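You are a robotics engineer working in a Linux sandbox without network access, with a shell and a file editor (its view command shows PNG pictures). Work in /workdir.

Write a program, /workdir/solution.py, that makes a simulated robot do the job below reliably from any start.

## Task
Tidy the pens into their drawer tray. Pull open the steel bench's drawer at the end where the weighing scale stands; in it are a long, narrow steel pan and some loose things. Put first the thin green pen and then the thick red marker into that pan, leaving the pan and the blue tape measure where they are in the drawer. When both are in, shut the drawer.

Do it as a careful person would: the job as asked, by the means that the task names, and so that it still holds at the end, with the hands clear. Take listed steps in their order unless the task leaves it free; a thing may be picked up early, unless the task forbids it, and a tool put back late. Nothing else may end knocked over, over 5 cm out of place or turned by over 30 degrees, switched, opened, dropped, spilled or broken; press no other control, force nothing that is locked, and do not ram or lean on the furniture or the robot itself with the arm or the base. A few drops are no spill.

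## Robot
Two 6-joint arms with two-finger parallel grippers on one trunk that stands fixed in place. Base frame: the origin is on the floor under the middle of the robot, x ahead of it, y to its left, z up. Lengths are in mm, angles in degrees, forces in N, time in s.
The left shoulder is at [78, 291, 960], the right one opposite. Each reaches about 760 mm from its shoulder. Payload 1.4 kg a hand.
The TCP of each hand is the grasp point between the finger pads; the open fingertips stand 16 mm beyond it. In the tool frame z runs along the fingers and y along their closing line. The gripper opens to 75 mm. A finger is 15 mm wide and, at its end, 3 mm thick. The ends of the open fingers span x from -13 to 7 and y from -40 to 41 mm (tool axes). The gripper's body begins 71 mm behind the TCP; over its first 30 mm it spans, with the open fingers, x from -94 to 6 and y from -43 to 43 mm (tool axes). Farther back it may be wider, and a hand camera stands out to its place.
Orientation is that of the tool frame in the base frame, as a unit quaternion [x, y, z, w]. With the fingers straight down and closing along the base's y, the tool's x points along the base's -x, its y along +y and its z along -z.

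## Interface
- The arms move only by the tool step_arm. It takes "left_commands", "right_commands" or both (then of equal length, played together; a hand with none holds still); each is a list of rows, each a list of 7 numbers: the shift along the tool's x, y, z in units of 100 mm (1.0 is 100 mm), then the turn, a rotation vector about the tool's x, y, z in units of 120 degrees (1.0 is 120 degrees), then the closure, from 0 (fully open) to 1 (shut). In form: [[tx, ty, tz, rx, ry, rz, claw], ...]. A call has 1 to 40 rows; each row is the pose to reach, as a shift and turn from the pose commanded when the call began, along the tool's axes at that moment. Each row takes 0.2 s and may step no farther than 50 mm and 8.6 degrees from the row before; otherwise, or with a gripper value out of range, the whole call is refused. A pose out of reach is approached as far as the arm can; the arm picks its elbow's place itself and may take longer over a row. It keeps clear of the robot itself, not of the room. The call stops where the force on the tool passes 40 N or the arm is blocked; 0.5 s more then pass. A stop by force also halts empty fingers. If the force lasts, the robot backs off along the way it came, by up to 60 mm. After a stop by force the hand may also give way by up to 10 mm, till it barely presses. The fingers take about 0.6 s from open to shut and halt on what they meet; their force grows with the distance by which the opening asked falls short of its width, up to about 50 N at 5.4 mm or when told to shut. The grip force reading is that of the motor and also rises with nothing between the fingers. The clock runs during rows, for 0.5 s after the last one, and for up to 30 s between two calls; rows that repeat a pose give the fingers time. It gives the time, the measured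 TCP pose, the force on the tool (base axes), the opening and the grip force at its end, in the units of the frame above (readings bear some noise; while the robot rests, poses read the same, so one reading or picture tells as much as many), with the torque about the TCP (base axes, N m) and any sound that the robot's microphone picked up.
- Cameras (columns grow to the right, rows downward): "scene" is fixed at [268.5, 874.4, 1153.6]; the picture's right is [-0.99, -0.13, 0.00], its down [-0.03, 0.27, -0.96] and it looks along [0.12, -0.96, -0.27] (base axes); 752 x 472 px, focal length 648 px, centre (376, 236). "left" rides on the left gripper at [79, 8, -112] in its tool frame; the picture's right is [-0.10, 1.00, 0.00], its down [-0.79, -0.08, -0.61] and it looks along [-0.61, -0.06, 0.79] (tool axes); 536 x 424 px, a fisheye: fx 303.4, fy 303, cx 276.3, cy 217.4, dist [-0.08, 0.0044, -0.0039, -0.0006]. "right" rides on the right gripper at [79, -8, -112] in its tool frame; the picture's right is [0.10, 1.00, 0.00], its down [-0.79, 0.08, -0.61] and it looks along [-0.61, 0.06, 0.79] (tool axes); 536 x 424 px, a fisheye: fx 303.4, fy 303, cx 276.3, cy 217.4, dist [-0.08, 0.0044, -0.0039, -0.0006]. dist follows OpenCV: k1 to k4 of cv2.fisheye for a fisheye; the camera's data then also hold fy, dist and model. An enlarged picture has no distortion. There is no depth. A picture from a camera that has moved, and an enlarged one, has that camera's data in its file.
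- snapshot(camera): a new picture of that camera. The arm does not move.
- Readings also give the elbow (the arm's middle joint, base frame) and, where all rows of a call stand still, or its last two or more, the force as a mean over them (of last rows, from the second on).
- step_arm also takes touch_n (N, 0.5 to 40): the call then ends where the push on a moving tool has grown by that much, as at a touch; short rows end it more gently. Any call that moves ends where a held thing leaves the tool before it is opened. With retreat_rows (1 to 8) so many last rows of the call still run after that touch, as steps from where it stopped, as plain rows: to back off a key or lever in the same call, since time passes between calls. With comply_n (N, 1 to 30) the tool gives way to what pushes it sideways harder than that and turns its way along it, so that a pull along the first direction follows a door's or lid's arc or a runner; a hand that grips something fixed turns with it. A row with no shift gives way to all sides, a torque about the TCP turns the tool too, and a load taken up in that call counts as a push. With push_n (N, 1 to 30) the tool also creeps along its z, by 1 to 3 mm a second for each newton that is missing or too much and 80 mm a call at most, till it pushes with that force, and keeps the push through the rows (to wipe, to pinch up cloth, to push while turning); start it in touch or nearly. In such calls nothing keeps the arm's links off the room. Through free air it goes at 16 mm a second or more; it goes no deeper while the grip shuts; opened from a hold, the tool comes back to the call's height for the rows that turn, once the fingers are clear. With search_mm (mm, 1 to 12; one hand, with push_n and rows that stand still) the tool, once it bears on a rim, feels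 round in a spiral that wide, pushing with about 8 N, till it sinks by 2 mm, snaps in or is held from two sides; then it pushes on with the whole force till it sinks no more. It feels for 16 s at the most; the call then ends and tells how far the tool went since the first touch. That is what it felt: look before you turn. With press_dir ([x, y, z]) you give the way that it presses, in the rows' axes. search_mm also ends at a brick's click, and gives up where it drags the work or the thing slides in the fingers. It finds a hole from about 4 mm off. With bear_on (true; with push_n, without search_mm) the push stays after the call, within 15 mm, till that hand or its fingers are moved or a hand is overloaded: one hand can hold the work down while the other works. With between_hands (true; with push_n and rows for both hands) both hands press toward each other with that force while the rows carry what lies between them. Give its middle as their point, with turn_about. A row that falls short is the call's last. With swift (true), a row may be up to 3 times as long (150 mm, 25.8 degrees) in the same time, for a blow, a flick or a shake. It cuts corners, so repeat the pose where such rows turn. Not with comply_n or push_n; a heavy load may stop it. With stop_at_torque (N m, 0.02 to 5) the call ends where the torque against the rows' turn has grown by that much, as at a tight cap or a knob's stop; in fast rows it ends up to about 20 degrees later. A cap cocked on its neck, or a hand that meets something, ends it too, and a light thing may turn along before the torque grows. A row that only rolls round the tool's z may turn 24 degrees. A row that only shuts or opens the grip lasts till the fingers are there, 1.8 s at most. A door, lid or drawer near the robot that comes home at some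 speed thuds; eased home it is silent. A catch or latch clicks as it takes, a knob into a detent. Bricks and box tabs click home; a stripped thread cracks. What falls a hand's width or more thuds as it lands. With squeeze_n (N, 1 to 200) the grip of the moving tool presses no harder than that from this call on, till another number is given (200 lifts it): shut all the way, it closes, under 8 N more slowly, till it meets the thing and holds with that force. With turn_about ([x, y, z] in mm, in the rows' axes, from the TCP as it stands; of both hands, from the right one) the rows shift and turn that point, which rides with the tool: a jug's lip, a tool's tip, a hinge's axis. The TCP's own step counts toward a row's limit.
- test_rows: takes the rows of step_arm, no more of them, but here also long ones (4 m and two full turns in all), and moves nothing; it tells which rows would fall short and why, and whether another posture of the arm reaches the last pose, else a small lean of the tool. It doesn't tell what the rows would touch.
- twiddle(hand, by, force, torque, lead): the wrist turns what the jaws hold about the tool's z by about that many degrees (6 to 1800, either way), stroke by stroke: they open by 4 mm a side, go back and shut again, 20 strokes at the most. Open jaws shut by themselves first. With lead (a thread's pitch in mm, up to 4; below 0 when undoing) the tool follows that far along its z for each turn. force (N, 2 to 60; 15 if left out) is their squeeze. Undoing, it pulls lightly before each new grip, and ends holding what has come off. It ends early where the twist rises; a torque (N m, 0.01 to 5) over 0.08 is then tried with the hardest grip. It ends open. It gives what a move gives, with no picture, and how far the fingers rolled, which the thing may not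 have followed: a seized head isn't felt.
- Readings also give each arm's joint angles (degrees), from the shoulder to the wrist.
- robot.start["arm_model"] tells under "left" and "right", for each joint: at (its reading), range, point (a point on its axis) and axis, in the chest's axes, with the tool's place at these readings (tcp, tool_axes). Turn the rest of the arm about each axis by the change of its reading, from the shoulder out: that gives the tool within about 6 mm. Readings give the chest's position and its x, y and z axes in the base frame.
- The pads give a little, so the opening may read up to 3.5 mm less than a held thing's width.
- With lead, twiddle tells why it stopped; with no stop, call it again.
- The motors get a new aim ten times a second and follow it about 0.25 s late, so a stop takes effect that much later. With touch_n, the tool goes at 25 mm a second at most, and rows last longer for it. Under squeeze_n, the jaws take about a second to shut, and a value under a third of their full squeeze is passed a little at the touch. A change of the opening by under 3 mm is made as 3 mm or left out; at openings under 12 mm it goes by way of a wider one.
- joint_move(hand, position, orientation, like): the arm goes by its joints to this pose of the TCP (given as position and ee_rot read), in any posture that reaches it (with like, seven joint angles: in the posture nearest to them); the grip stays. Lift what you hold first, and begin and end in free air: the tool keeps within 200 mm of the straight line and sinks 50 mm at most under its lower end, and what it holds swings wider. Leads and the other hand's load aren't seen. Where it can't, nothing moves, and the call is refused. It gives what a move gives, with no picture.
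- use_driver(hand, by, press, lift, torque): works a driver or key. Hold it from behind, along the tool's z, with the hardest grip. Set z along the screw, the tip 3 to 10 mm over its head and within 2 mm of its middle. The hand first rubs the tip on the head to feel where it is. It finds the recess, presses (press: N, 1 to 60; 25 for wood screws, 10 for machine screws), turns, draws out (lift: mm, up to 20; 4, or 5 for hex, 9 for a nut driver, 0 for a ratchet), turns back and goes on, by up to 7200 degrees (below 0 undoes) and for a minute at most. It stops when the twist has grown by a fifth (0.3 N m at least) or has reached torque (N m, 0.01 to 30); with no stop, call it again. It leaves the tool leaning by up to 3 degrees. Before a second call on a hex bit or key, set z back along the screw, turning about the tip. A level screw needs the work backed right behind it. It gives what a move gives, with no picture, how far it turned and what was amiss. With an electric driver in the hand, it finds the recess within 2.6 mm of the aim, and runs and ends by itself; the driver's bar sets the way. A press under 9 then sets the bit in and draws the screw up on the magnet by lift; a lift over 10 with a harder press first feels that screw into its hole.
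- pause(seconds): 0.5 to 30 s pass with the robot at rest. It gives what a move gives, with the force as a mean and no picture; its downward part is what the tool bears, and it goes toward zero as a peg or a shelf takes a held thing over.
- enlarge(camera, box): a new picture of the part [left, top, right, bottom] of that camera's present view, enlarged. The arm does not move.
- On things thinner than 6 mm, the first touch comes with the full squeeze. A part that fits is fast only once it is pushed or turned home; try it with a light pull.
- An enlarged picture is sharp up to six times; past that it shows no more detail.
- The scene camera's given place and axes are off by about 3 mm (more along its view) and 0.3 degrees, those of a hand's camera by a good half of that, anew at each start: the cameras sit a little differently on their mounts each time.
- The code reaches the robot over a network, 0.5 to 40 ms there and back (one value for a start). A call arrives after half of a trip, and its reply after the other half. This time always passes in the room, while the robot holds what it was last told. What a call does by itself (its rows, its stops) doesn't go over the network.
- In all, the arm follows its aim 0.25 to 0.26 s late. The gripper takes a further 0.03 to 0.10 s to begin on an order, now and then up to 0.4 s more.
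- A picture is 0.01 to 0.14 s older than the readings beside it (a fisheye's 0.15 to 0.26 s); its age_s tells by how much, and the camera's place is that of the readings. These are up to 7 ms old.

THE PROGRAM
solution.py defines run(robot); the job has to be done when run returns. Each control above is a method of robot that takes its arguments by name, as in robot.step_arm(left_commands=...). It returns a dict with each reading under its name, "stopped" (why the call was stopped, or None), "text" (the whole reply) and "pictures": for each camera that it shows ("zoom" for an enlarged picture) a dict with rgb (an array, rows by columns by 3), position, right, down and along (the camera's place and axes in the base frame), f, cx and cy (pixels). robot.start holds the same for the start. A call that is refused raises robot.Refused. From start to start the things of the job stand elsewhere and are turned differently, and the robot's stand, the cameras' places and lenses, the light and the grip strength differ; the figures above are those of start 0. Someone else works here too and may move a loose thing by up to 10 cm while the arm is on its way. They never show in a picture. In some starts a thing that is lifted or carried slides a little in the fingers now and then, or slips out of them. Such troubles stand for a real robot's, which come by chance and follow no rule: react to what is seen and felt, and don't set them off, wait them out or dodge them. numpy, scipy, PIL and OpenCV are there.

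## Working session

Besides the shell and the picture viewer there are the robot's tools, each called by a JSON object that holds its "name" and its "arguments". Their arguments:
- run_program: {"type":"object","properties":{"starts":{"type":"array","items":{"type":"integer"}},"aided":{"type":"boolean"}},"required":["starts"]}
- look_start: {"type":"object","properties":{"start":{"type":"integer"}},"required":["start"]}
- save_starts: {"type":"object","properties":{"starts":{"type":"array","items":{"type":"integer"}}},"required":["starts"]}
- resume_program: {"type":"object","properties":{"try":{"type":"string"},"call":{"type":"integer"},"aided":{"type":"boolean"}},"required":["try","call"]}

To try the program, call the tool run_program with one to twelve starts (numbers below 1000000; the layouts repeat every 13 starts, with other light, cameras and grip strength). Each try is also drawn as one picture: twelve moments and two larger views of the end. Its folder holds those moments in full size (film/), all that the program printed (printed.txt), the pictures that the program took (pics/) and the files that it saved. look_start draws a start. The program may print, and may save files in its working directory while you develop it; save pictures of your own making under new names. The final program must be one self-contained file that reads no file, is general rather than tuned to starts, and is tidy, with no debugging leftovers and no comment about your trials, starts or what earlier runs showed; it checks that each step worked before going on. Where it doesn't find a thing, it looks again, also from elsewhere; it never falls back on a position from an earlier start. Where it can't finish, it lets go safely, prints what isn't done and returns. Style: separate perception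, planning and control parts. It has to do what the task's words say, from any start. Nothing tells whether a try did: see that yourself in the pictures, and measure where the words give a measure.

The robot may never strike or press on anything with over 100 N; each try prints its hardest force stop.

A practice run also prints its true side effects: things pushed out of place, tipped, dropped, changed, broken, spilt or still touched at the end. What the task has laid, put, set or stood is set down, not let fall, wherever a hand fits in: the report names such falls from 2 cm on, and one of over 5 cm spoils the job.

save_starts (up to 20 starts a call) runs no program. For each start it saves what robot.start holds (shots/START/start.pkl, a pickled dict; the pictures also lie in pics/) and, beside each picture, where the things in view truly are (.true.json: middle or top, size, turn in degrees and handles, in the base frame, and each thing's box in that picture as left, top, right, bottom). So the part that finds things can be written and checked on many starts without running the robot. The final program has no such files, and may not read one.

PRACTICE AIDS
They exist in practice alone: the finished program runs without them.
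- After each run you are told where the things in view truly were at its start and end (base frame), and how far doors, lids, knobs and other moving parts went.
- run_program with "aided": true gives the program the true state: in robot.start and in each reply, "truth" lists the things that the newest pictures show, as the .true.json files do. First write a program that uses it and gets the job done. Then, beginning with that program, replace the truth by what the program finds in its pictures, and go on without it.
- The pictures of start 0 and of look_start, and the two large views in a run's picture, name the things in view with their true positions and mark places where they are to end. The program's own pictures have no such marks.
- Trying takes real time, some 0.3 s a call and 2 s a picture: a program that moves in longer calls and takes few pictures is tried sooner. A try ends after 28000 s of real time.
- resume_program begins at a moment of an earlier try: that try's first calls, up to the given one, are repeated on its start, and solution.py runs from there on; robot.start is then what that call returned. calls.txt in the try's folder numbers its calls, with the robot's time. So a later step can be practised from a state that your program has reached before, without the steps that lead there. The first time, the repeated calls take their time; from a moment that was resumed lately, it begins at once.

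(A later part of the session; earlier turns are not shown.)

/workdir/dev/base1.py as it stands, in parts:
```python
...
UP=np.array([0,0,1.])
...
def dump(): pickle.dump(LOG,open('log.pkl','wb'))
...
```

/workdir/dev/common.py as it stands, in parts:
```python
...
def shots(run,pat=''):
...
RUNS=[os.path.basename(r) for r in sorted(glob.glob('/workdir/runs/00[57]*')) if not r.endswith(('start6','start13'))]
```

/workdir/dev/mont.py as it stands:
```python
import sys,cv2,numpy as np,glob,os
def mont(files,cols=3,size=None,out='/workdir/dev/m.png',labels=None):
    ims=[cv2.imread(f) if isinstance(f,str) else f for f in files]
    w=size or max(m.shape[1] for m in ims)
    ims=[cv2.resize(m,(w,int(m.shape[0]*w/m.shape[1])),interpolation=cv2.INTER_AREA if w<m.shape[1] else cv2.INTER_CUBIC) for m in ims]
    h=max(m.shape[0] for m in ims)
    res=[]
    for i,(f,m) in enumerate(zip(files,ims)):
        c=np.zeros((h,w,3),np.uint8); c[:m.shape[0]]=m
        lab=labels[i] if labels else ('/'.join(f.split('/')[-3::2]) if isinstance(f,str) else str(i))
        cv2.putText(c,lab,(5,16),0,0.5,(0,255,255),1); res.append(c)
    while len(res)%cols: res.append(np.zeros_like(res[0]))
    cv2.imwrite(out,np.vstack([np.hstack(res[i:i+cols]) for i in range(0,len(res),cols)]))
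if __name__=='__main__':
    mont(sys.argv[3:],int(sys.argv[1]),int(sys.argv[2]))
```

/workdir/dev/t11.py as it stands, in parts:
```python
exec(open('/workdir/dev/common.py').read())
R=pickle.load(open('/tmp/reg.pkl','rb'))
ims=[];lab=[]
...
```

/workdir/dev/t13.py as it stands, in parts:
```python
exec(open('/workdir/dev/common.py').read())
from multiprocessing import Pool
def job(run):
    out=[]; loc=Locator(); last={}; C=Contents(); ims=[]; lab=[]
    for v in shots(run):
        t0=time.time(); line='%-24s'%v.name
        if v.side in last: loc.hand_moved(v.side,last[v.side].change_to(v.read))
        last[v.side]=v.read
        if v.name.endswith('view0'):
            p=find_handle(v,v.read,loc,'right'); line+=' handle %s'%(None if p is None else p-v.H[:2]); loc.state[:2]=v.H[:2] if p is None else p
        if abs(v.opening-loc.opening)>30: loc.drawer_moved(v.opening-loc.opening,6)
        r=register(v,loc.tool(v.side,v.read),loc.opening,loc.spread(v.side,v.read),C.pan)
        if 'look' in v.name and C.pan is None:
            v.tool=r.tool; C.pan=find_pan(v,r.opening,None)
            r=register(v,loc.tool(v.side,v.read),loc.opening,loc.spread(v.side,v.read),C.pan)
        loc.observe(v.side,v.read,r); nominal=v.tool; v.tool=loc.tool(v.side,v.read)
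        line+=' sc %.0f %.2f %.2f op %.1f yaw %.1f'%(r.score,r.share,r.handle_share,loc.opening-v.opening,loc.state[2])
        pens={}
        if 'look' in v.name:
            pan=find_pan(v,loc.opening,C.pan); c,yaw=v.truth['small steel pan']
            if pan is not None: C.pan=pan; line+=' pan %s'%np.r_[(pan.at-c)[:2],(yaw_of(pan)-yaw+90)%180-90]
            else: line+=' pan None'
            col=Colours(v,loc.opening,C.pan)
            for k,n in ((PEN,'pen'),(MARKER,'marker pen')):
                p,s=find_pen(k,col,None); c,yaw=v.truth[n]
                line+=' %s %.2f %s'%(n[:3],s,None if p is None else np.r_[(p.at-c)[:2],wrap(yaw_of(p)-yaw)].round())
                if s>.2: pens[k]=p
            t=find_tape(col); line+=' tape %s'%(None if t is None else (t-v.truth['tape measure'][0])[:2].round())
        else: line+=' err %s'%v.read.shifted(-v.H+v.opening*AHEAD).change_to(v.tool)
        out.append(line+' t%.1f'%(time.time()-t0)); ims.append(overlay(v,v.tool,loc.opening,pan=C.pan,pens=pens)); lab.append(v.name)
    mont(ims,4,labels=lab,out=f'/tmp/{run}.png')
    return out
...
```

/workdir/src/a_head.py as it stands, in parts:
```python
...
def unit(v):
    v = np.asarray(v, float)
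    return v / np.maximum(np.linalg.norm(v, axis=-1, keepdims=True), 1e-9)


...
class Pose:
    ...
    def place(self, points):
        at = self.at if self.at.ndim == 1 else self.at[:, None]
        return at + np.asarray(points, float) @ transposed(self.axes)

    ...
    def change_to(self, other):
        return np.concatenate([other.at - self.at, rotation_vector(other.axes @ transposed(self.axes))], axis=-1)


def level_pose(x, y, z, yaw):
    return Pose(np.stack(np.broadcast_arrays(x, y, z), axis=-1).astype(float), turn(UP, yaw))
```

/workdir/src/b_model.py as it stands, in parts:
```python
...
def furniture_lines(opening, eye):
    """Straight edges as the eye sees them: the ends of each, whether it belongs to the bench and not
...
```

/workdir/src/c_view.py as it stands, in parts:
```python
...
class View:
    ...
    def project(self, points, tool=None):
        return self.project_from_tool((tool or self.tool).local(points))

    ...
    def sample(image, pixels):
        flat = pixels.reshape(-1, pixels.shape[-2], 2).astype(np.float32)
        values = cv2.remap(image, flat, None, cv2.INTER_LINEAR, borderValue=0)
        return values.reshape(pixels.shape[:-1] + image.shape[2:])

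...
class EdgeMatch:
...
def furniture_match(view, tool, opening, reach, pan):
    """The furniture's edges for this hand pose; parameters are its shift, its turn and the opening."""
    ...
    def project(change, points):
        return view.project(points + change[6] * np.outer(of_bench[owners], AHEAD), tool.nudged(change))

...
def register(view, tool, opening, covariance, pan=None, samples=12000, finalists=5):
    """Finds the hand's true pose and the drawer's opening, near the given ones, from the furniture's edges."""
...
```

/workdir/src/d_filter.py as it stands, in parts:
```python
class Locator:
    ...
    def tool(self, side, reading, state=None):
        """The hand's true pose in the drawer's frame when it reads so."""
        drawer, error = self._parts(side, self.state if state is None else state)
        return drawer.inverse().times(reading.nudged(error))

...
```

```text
005_start2:lookleft0     sc 29 0.73 0.26 op 11.1 yaw 0.0 pan None pen 0.68 [  3. -82.  -0.] mar 0.79 [  1. -86.   1.] tape [ -2. -78.] t2.2
005_start2:lookleft1     sc 39 0.70 0.31 op 13.2 yaw 0.0 pan None pen 0.92 [  2. -66.  -1.] mar 0.87 [  0. -69.   1.] tape [-26. 288.] t2.3
005_start2:lookleft2     sc 48 0.70 0.11 op 16.4 yaw -0.0 pan None pen 0.97 [  1. -68.  -1.] mar 0.86 [  1. -71.   0.] tape None t2.5
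005_start2:lookleft3     sc 38 0.79 0.79 op 15.8 yaw -0.1 pan None pen 0.95 [  3. -66.  -0.] mar 0.86 [  3. -67.   0.] tape [  4. -70.] t2.4
005_start2:lookright0    sc 20 0.44 0.25 op 16.8 yaw -0.1 pan [ 20.8 -61.7  -0.6] pen 0.85 [ 23. -77.   1.] mar 0.60 [ 29. -71.  -1.] tape [ 16. -59.] t1.5
005_start2:lookright1    sc 18 0.43 0.15 op 16.2 yaw 0.1 pan None pen 0.27 [ 11. -87.   2.] mar 0.61 [ 18. -78.  -0.] tape None t1.3
005_start2:lookright2    sc 26 0.57 0.37 op 15.1 yaw 0.2 pan None pen 0.87 [-12. -82.   1.] mar 0.65 [ -2. -73.  -0.] tape None t1.5
005_start2:lookright3    sc 25 0.66 0.24 op 15.6 yaw 0.2 pan None pen 0.18 [-10. -72.  -1.] mar 0.60 [ -5. -64.  -0.] tape None t1.8
007_start11:view0        handle [ 3.7 64. ] sc 23 0.75 0.45 op -0.0 yaw -0.2 err [ -5.7 -73.6   0.4   1.7  -1.    0.9] t3.7
007_start11:view1        sc 17 0.62 0.38 op 0.6 yaw -0.2 err [ -6.3 -72.6   4.7   2.   -0.8   0.8] t0.2
007_start11:view2        sc 33 0.75 0.40 op 1.1 yaw -0.1 err [ -8.  -66.9   6.4   0.6  -0.5   0. ] t0.3
007_start11:view3        sc 27 0.64 0.17 op 2.6 yaw 0.1 err [ -8.1 -67.7   4.2   0.4  -1.7  -0.2] t0.4
007_start11:view4        sc 22 0.62 0.40 op 5.8 yaw 0.0 err [ -2.  -67.6   4.4   0.5  -1.   -0. ] t0.5
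007_start11:view5        sc 20 0.64 0.48 op 5.6 yaw -0.3 err [ -1.8 -70.3   3.5   0.8  -0.5   0.2] t0.4
007_start11:lookleft0    sc 29 0.61 0.40 op 7.7 yaw -0.2 pan None pen 0.63 [  2. -87.  -1.] mar 0.63 [ -1. -90.   1.] tape [-39. 293.] t2.4
007_start11:lookleft1    sc 39 0.67 0.47 op 8.8 yaw -0.2 pan None pen 0.56 [  2. -90.  -1.] mar 0.85 [ -1. -93.   0.] tape [-49. 284.] t2.2
007_start11:lookleft2    sc 39 0.71 0.28 op 11.4 yaw -0.2 pan [-52.1 180.1  68.1] pen 0.59 [  2. -86.  -1.] mar 0.58 [ -1. -87.  -2.] tape [-60. 279.] t2.4
007_start11:lookleft3    sc 52 0.65 0.26 op 13.0 yaw 0.1 pan None pen 0.00 None mar 0.59 [  5. -81.   1.] tape [ -7. -87.] t1.3
007_start11:lookright0   sc 25 0.54 0.37 op 12.0 yaw 0.1 pan None pen 0.34 [ 35. -25. 177.] mar 0.28 [16. 47. -3.] tape [ -5. -56.] t1.2
007_start11:lookright1   sc 34 0.56 0.35 op 11.9 yaw 0.1 pan None pen 0.74 [  6. -61.  -0.] mar 0.31 [  1. -51.  -1.] tape [-11. -75.] t1.3
007_start11:lookright2   sc 37 0.69 0.14 op 12.3 yaw 0.2 pan None pen 0.83 [  7. -59.  -0.] mar 0.36 [ 14.  34. 179.] tape [-23. -66.] t1.4
007_start11:lookright3   sc 33 0.76 0.00 op 10.0 yaw 0.1 pan None pen 0.00 None mar 0.00 None tape [-11. -69.] t1.1
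007_start17:view0        handle [-5.   1.8] sc 25 0.75 0.50 op -0.9 yaw 0.2 err [-11.6  -1.9  -7.5  -0.7  -2.8  -1.8] t5.3
007_start17:view1        sc 22 0.75 0.49 op 3.8 yaw 0.1 err [-11.3   2.    3.9  -1.1  -0.9  -1.6] t0.2
007_start17:view2        sc 40 0.77 0.43 op 2.1 yaw 0.1 err [-4.2  0.6  3.7 -0.8  0.4 -0.9] t0.3
007_start17:view3        sc 33 0.73 0.35 op 1.0 yaw -0.1 err [-0.4  1.5  0.2 -1.   1.5 -1. ] t0.4
007_start17:view4        sc 30 0.68 0.35 op 3.0 yaw 0.3 err [ 2.7  5.3  0.  -1.2 -1.1 -0. ] t0.5
007_start17:view5        sc 28 0.62 0.31 op 3.7 yaw 0.5 err [ 4.2  6.6  0.2 -1.1 -1.2 -0.2] t0.4
007_start17:lookleft0    sc 48 0.85 0.78 op 4.3 yaw 0.4 pan None pen 0.42 [2. 0. 0.] mar 0.57 [-10.  86. 178.] tape None t1.9
007_start17:lookleft1    sc 48 0.81 0.76 op 3.2 yaw 0.4 pan None pen 0.32 [ 38.  12. 178.] mar 0.81 [-1. -4. -0.] tape None t1.8
007_start17:lookleft2    sc 46 0.82 0.73 op 3.5 yaw 0.4 pan None pen 0.80 [ 3.  0. -1.] mar 0.83 [-1. -4.  0.] tape None t2.0
007_start17:lookleft3    sc 42 0.81 0.76 op 2.5 yaw 0.4 pan None pen 0.00 None mar 0.95 [-2.  3.  0.] tape [-19.   7.] t2.2
007_start17:lookright0   sc 42 0.89 0.83 op 2.6 yaw 0.6 pan [ 0.2 -1.2 -0.3] pen 0.00 None mar 0.00 None tape [-13.  -1.] t1.5
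007_start17:lookright1   sc 51 0.78 0.69 op 3.6 yaw 0.5 pan [-0.2 -1.1  0. ] pen 0.42 [ 1. -4.  2.] mar 0.53 [-3.  6. -1.] tape [-15.  -4.] t0.6
007_start17:lookright2   sc 47 0.85 0.00 op 3.3 yaw 0.5 pan [-0.9  1.4 -0.3] pen 0.89 [ 3. -0.  0.] mar 0.62 [-1.  8. -1.] tape [-33.  -2.] t0.6
007_start17:lookright3   sc 33 0.86 0.65 op 4.3 yaw 0.5 pan [ 1.2  4.8 -0.5] pen 0.00 None mar 0.00 None tape [-13.   3.] t0.4
007_start20:view0        handle [10.6 -8.7] sc 27 0.74 0.48 op -0.1 yaw -0.0 err [-10.3   8.2  -2.6   1.4  -1.6   0.1] t4.2
007_start20:view1        sc 23 0.69 0.53 op 0.4 yaw -0.3 err [-4.3  7.1  4.5  0.9 -0.7  2.3] t0.2
007_start20:view2        sc 28 0.73 0.49 op 2.9 yaw 0.2 err [-6.3  4.5 10.1  0.  -0.2  1.6] t0.2
007_start20:view3        sc 30 0.65 0.33 op 6.6 yaw 0.3 err [-3.4  3.3  7.3  0.5 -0.3  1.9] t0.4
007_start20:view4        sc 29 0.64 0.61 op 10.9 yaw -0.0 err [-0.   2.6 13.4  1.8 -1.2  1.9] t0.4
007_start20:view5        sc 29 0.61 0.50 op 6.7 yaw -0.1 err [-4.5  2.9 10.   1.9  0.6  1.6] t0.4
007_start20:lookleft0    sc 35 0.86 0.61 op 7.7 yaw 0.2 pan None pen 0.90 [ 3.  1. -0.] mar 0.00 None tape None t1.9
007_start20:lookleft1    sc 56 0.85 0.74 op 7.2 yaw 0.2 pan None pen 0.28 [4. 1. 0.] mar 0.78 [ 2. -3.  0.] tape None t1.8
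007_start20:lookleft2    sc 56 0.88 0.73 op 7.1 yaw 0.2 pan None pen 0.93 [ 3.  1. -1.] mar 0.93 [ 2. -1. -0.] tape [-135.  358.] t1.9
007_start20:lookleft3    sc 38 0.81 0.95 op 4.6 yaw 0.4 pan None pen 0.30 [ 1. -1.  1.] mar 0.91 [-1.  3.  1.] tape [-19.  15.] t2.2
007_start20:lookright0   sc 48 0.88 0.61 op 7.3 yaw 0.2 pan [ 0.7  1.7 -0.3] pen 0.33 [ 4.  4. -5.] mar 0.40 [ 5. -1.  1.] tape [-5.  5.] t1.6
007_start20:lookright1   sc 45 0.79 0.65 op 8.1 yaw 0.2 pan [ 5.8 -1.7 -0.5] pen 0.35 [ 1. -1. -4.] mar 0.34 [-14. -10.  20.] tape [1. 4.] t0.5
007_start20:lookright2   sc 45 0.76 0.13 op 7.9 yaw 0.2 pan [-0.5 -0.4 -0.4] pen 0.48 [ 8.  0. -4.] mar 0.39 [ 4.  4. -0.] tape [ 7. -1.] t0.6
007_start20:lookright3   sc 43 0.85 0.56 op 7.4 yaw 0.2 pan [0.9 1.8 0.4] pen 0.47 [ 5.  8. -1.] mar 0.00 None tape [-5.  3.] t0.5
real	0m39.423s
user	1m8.417s
sys	0m2.978s
```

View /tmp/007_start20.png

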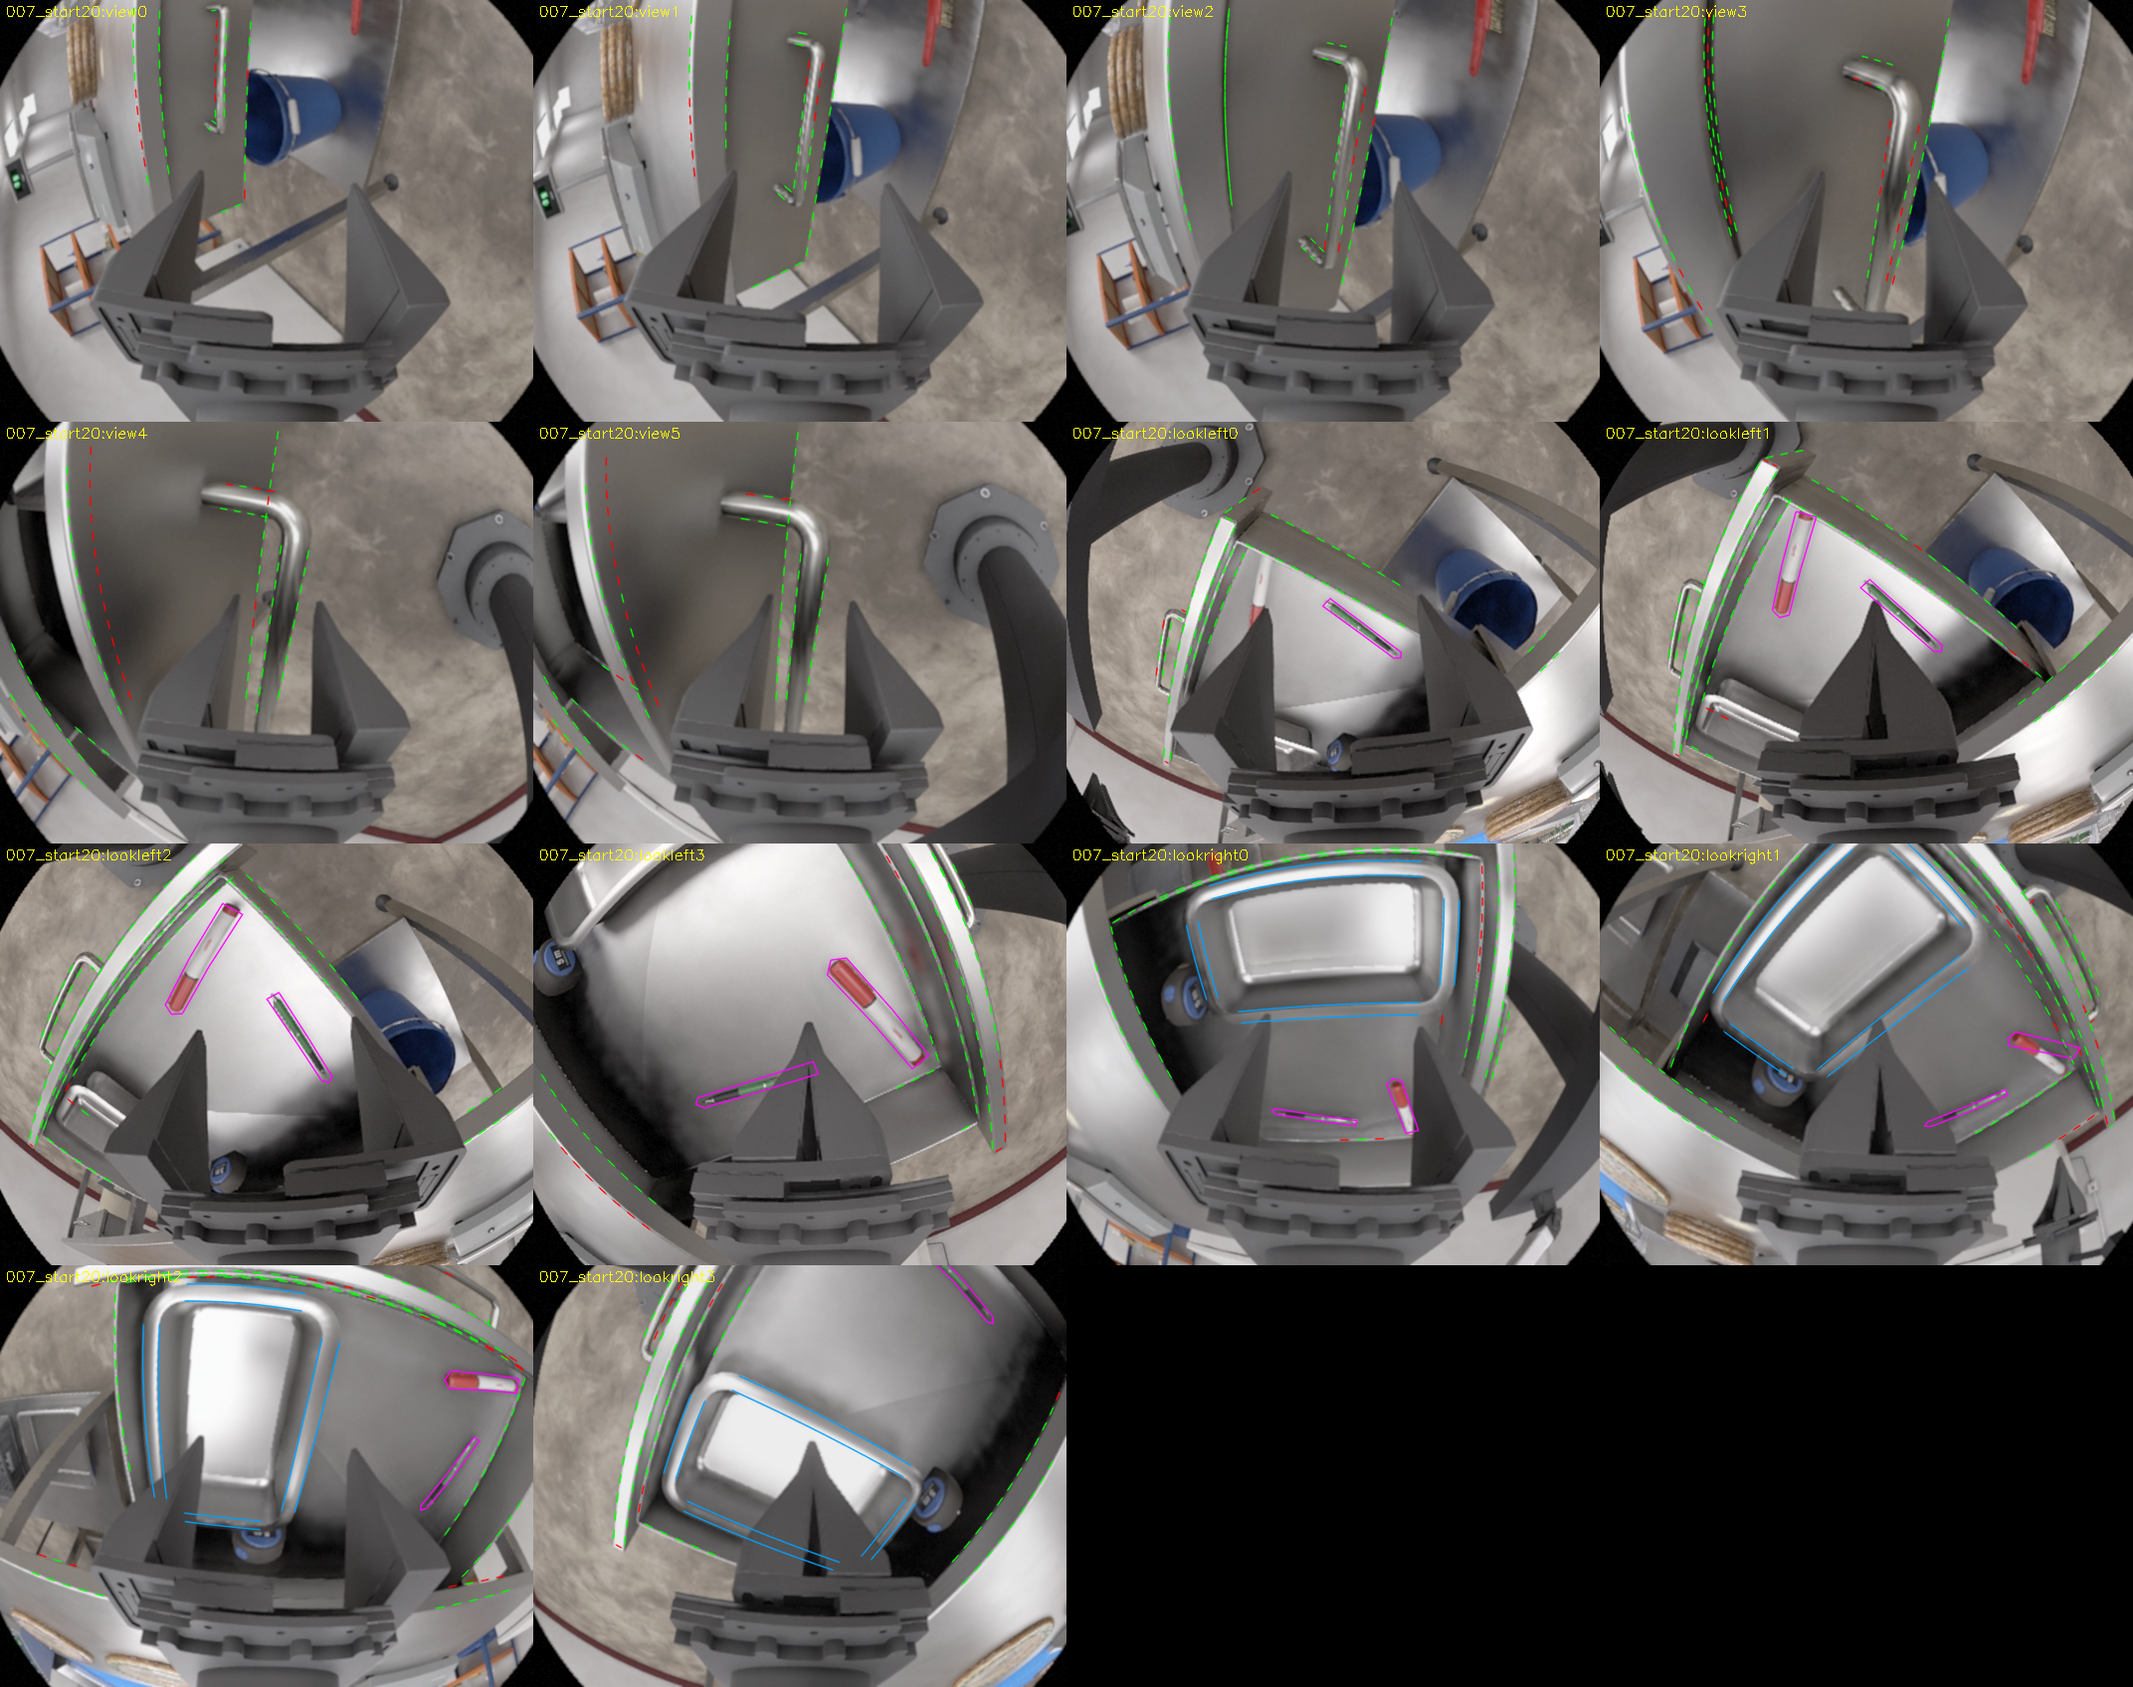

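```bash
cd /workdir && cat > dev/t14.py <<'EOF'
exec(open('/workdir/dev/common.py').read())
from multiprocessing import Pool
C=np.diag(np.array([5,5,6,2.5,2.5,2.5,.2])**2)
NAMES=['btop','bund','ptf','ptb','pbot','wft','wfb']+['pend','ptend','wst','wsb']*2+['bar+','bar-','leg+','leg-','leg+','leg-']
DIRS=[UP+AHEAD,UP,UP+AHEAD,UP-AHEAD,UP,UP-AHEAD,UP-AHEAD]+[LEFT,LEFT,UP+LEFT,UP+LEFT,-LEFT,-LEFT,UP-LEFT,UP-LEFT]
def job(run):
    out={}; prof={}
    for v in shots(run):
        c,yaw=v.truth['small steel pan']; pan=level_pose(c[0],c[1],0,yaw)
        r=register(v,v.tool,v.opening,C,pan,samples=36000,finalists=8); out[v.name]=v.tool.change_to(r.tool)
        m=furniture_match(v,r.tool,v.opening,14,pan); L,_,ow=furniture_lines(v.opening,r.tool.place(v.mount.at))
        for e,o,seen in zip(m.ends,m.owners,m.seen):
            if not seen.all(): continue
            a,b=v.project(e,r.tool); mid=v.project(e.mean(0),r.tool); t=unit(b-a); n=np.array([-t[1],t[0]])
            d=DIRS[o] if o<15 else ow[o]
            n*=np.sign((v.project(e.mean(0)+d*.3,r.tool)-mid)@n)
            px=mid+np.linspace(-.5,.5,7)[:,None,None]*(b-a)+np.arange(-14,14.1,.25)[None,:,None]*n
            p=v.sample(v.tone,px).mean((0,2)); prof.setdefault((NAMES[o],'look' in v.name),[]).append(p-p.mean())
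    return out,prof
with Pool(2) as p: R=p.map(job,RUNS)
pickle.dump({k:x for o,_ in R for k,x in o.items()},open('/tmp/reg.pkl','wb'))
P={}
for _,pr in R:
    for k,x in pr.items(): P.setdefault(k,[]).extend(x)
ims=[];lab=[]
for k in sorted(P,key=lambda k:(k[1],k[0])):
    x=np.array(P[k]); x=x[np.linspace(0,len(x)-1,min(len(x),420)).astype(int)]
    im=np.clip(128+x*2.5,0,255).astype(np.uint8); im=cv2.cvtColor(cv2.resize(im,(150,840),interpolation=cv2.INTER_NEAREST),cv2.COLOR_GRAY2BGR); im[::6,75]=(0,0,255)
    ims.append(im); lab.append('%s %s %d'%(k[0],'L' if k[1] else 'H',len(P[k])))
mont(ims,13,labels=lab)
EOF
time python3 dev/t14.py
```

```text
real	1m30.134s
user	2m26.875s
sys	0m22.601s
```

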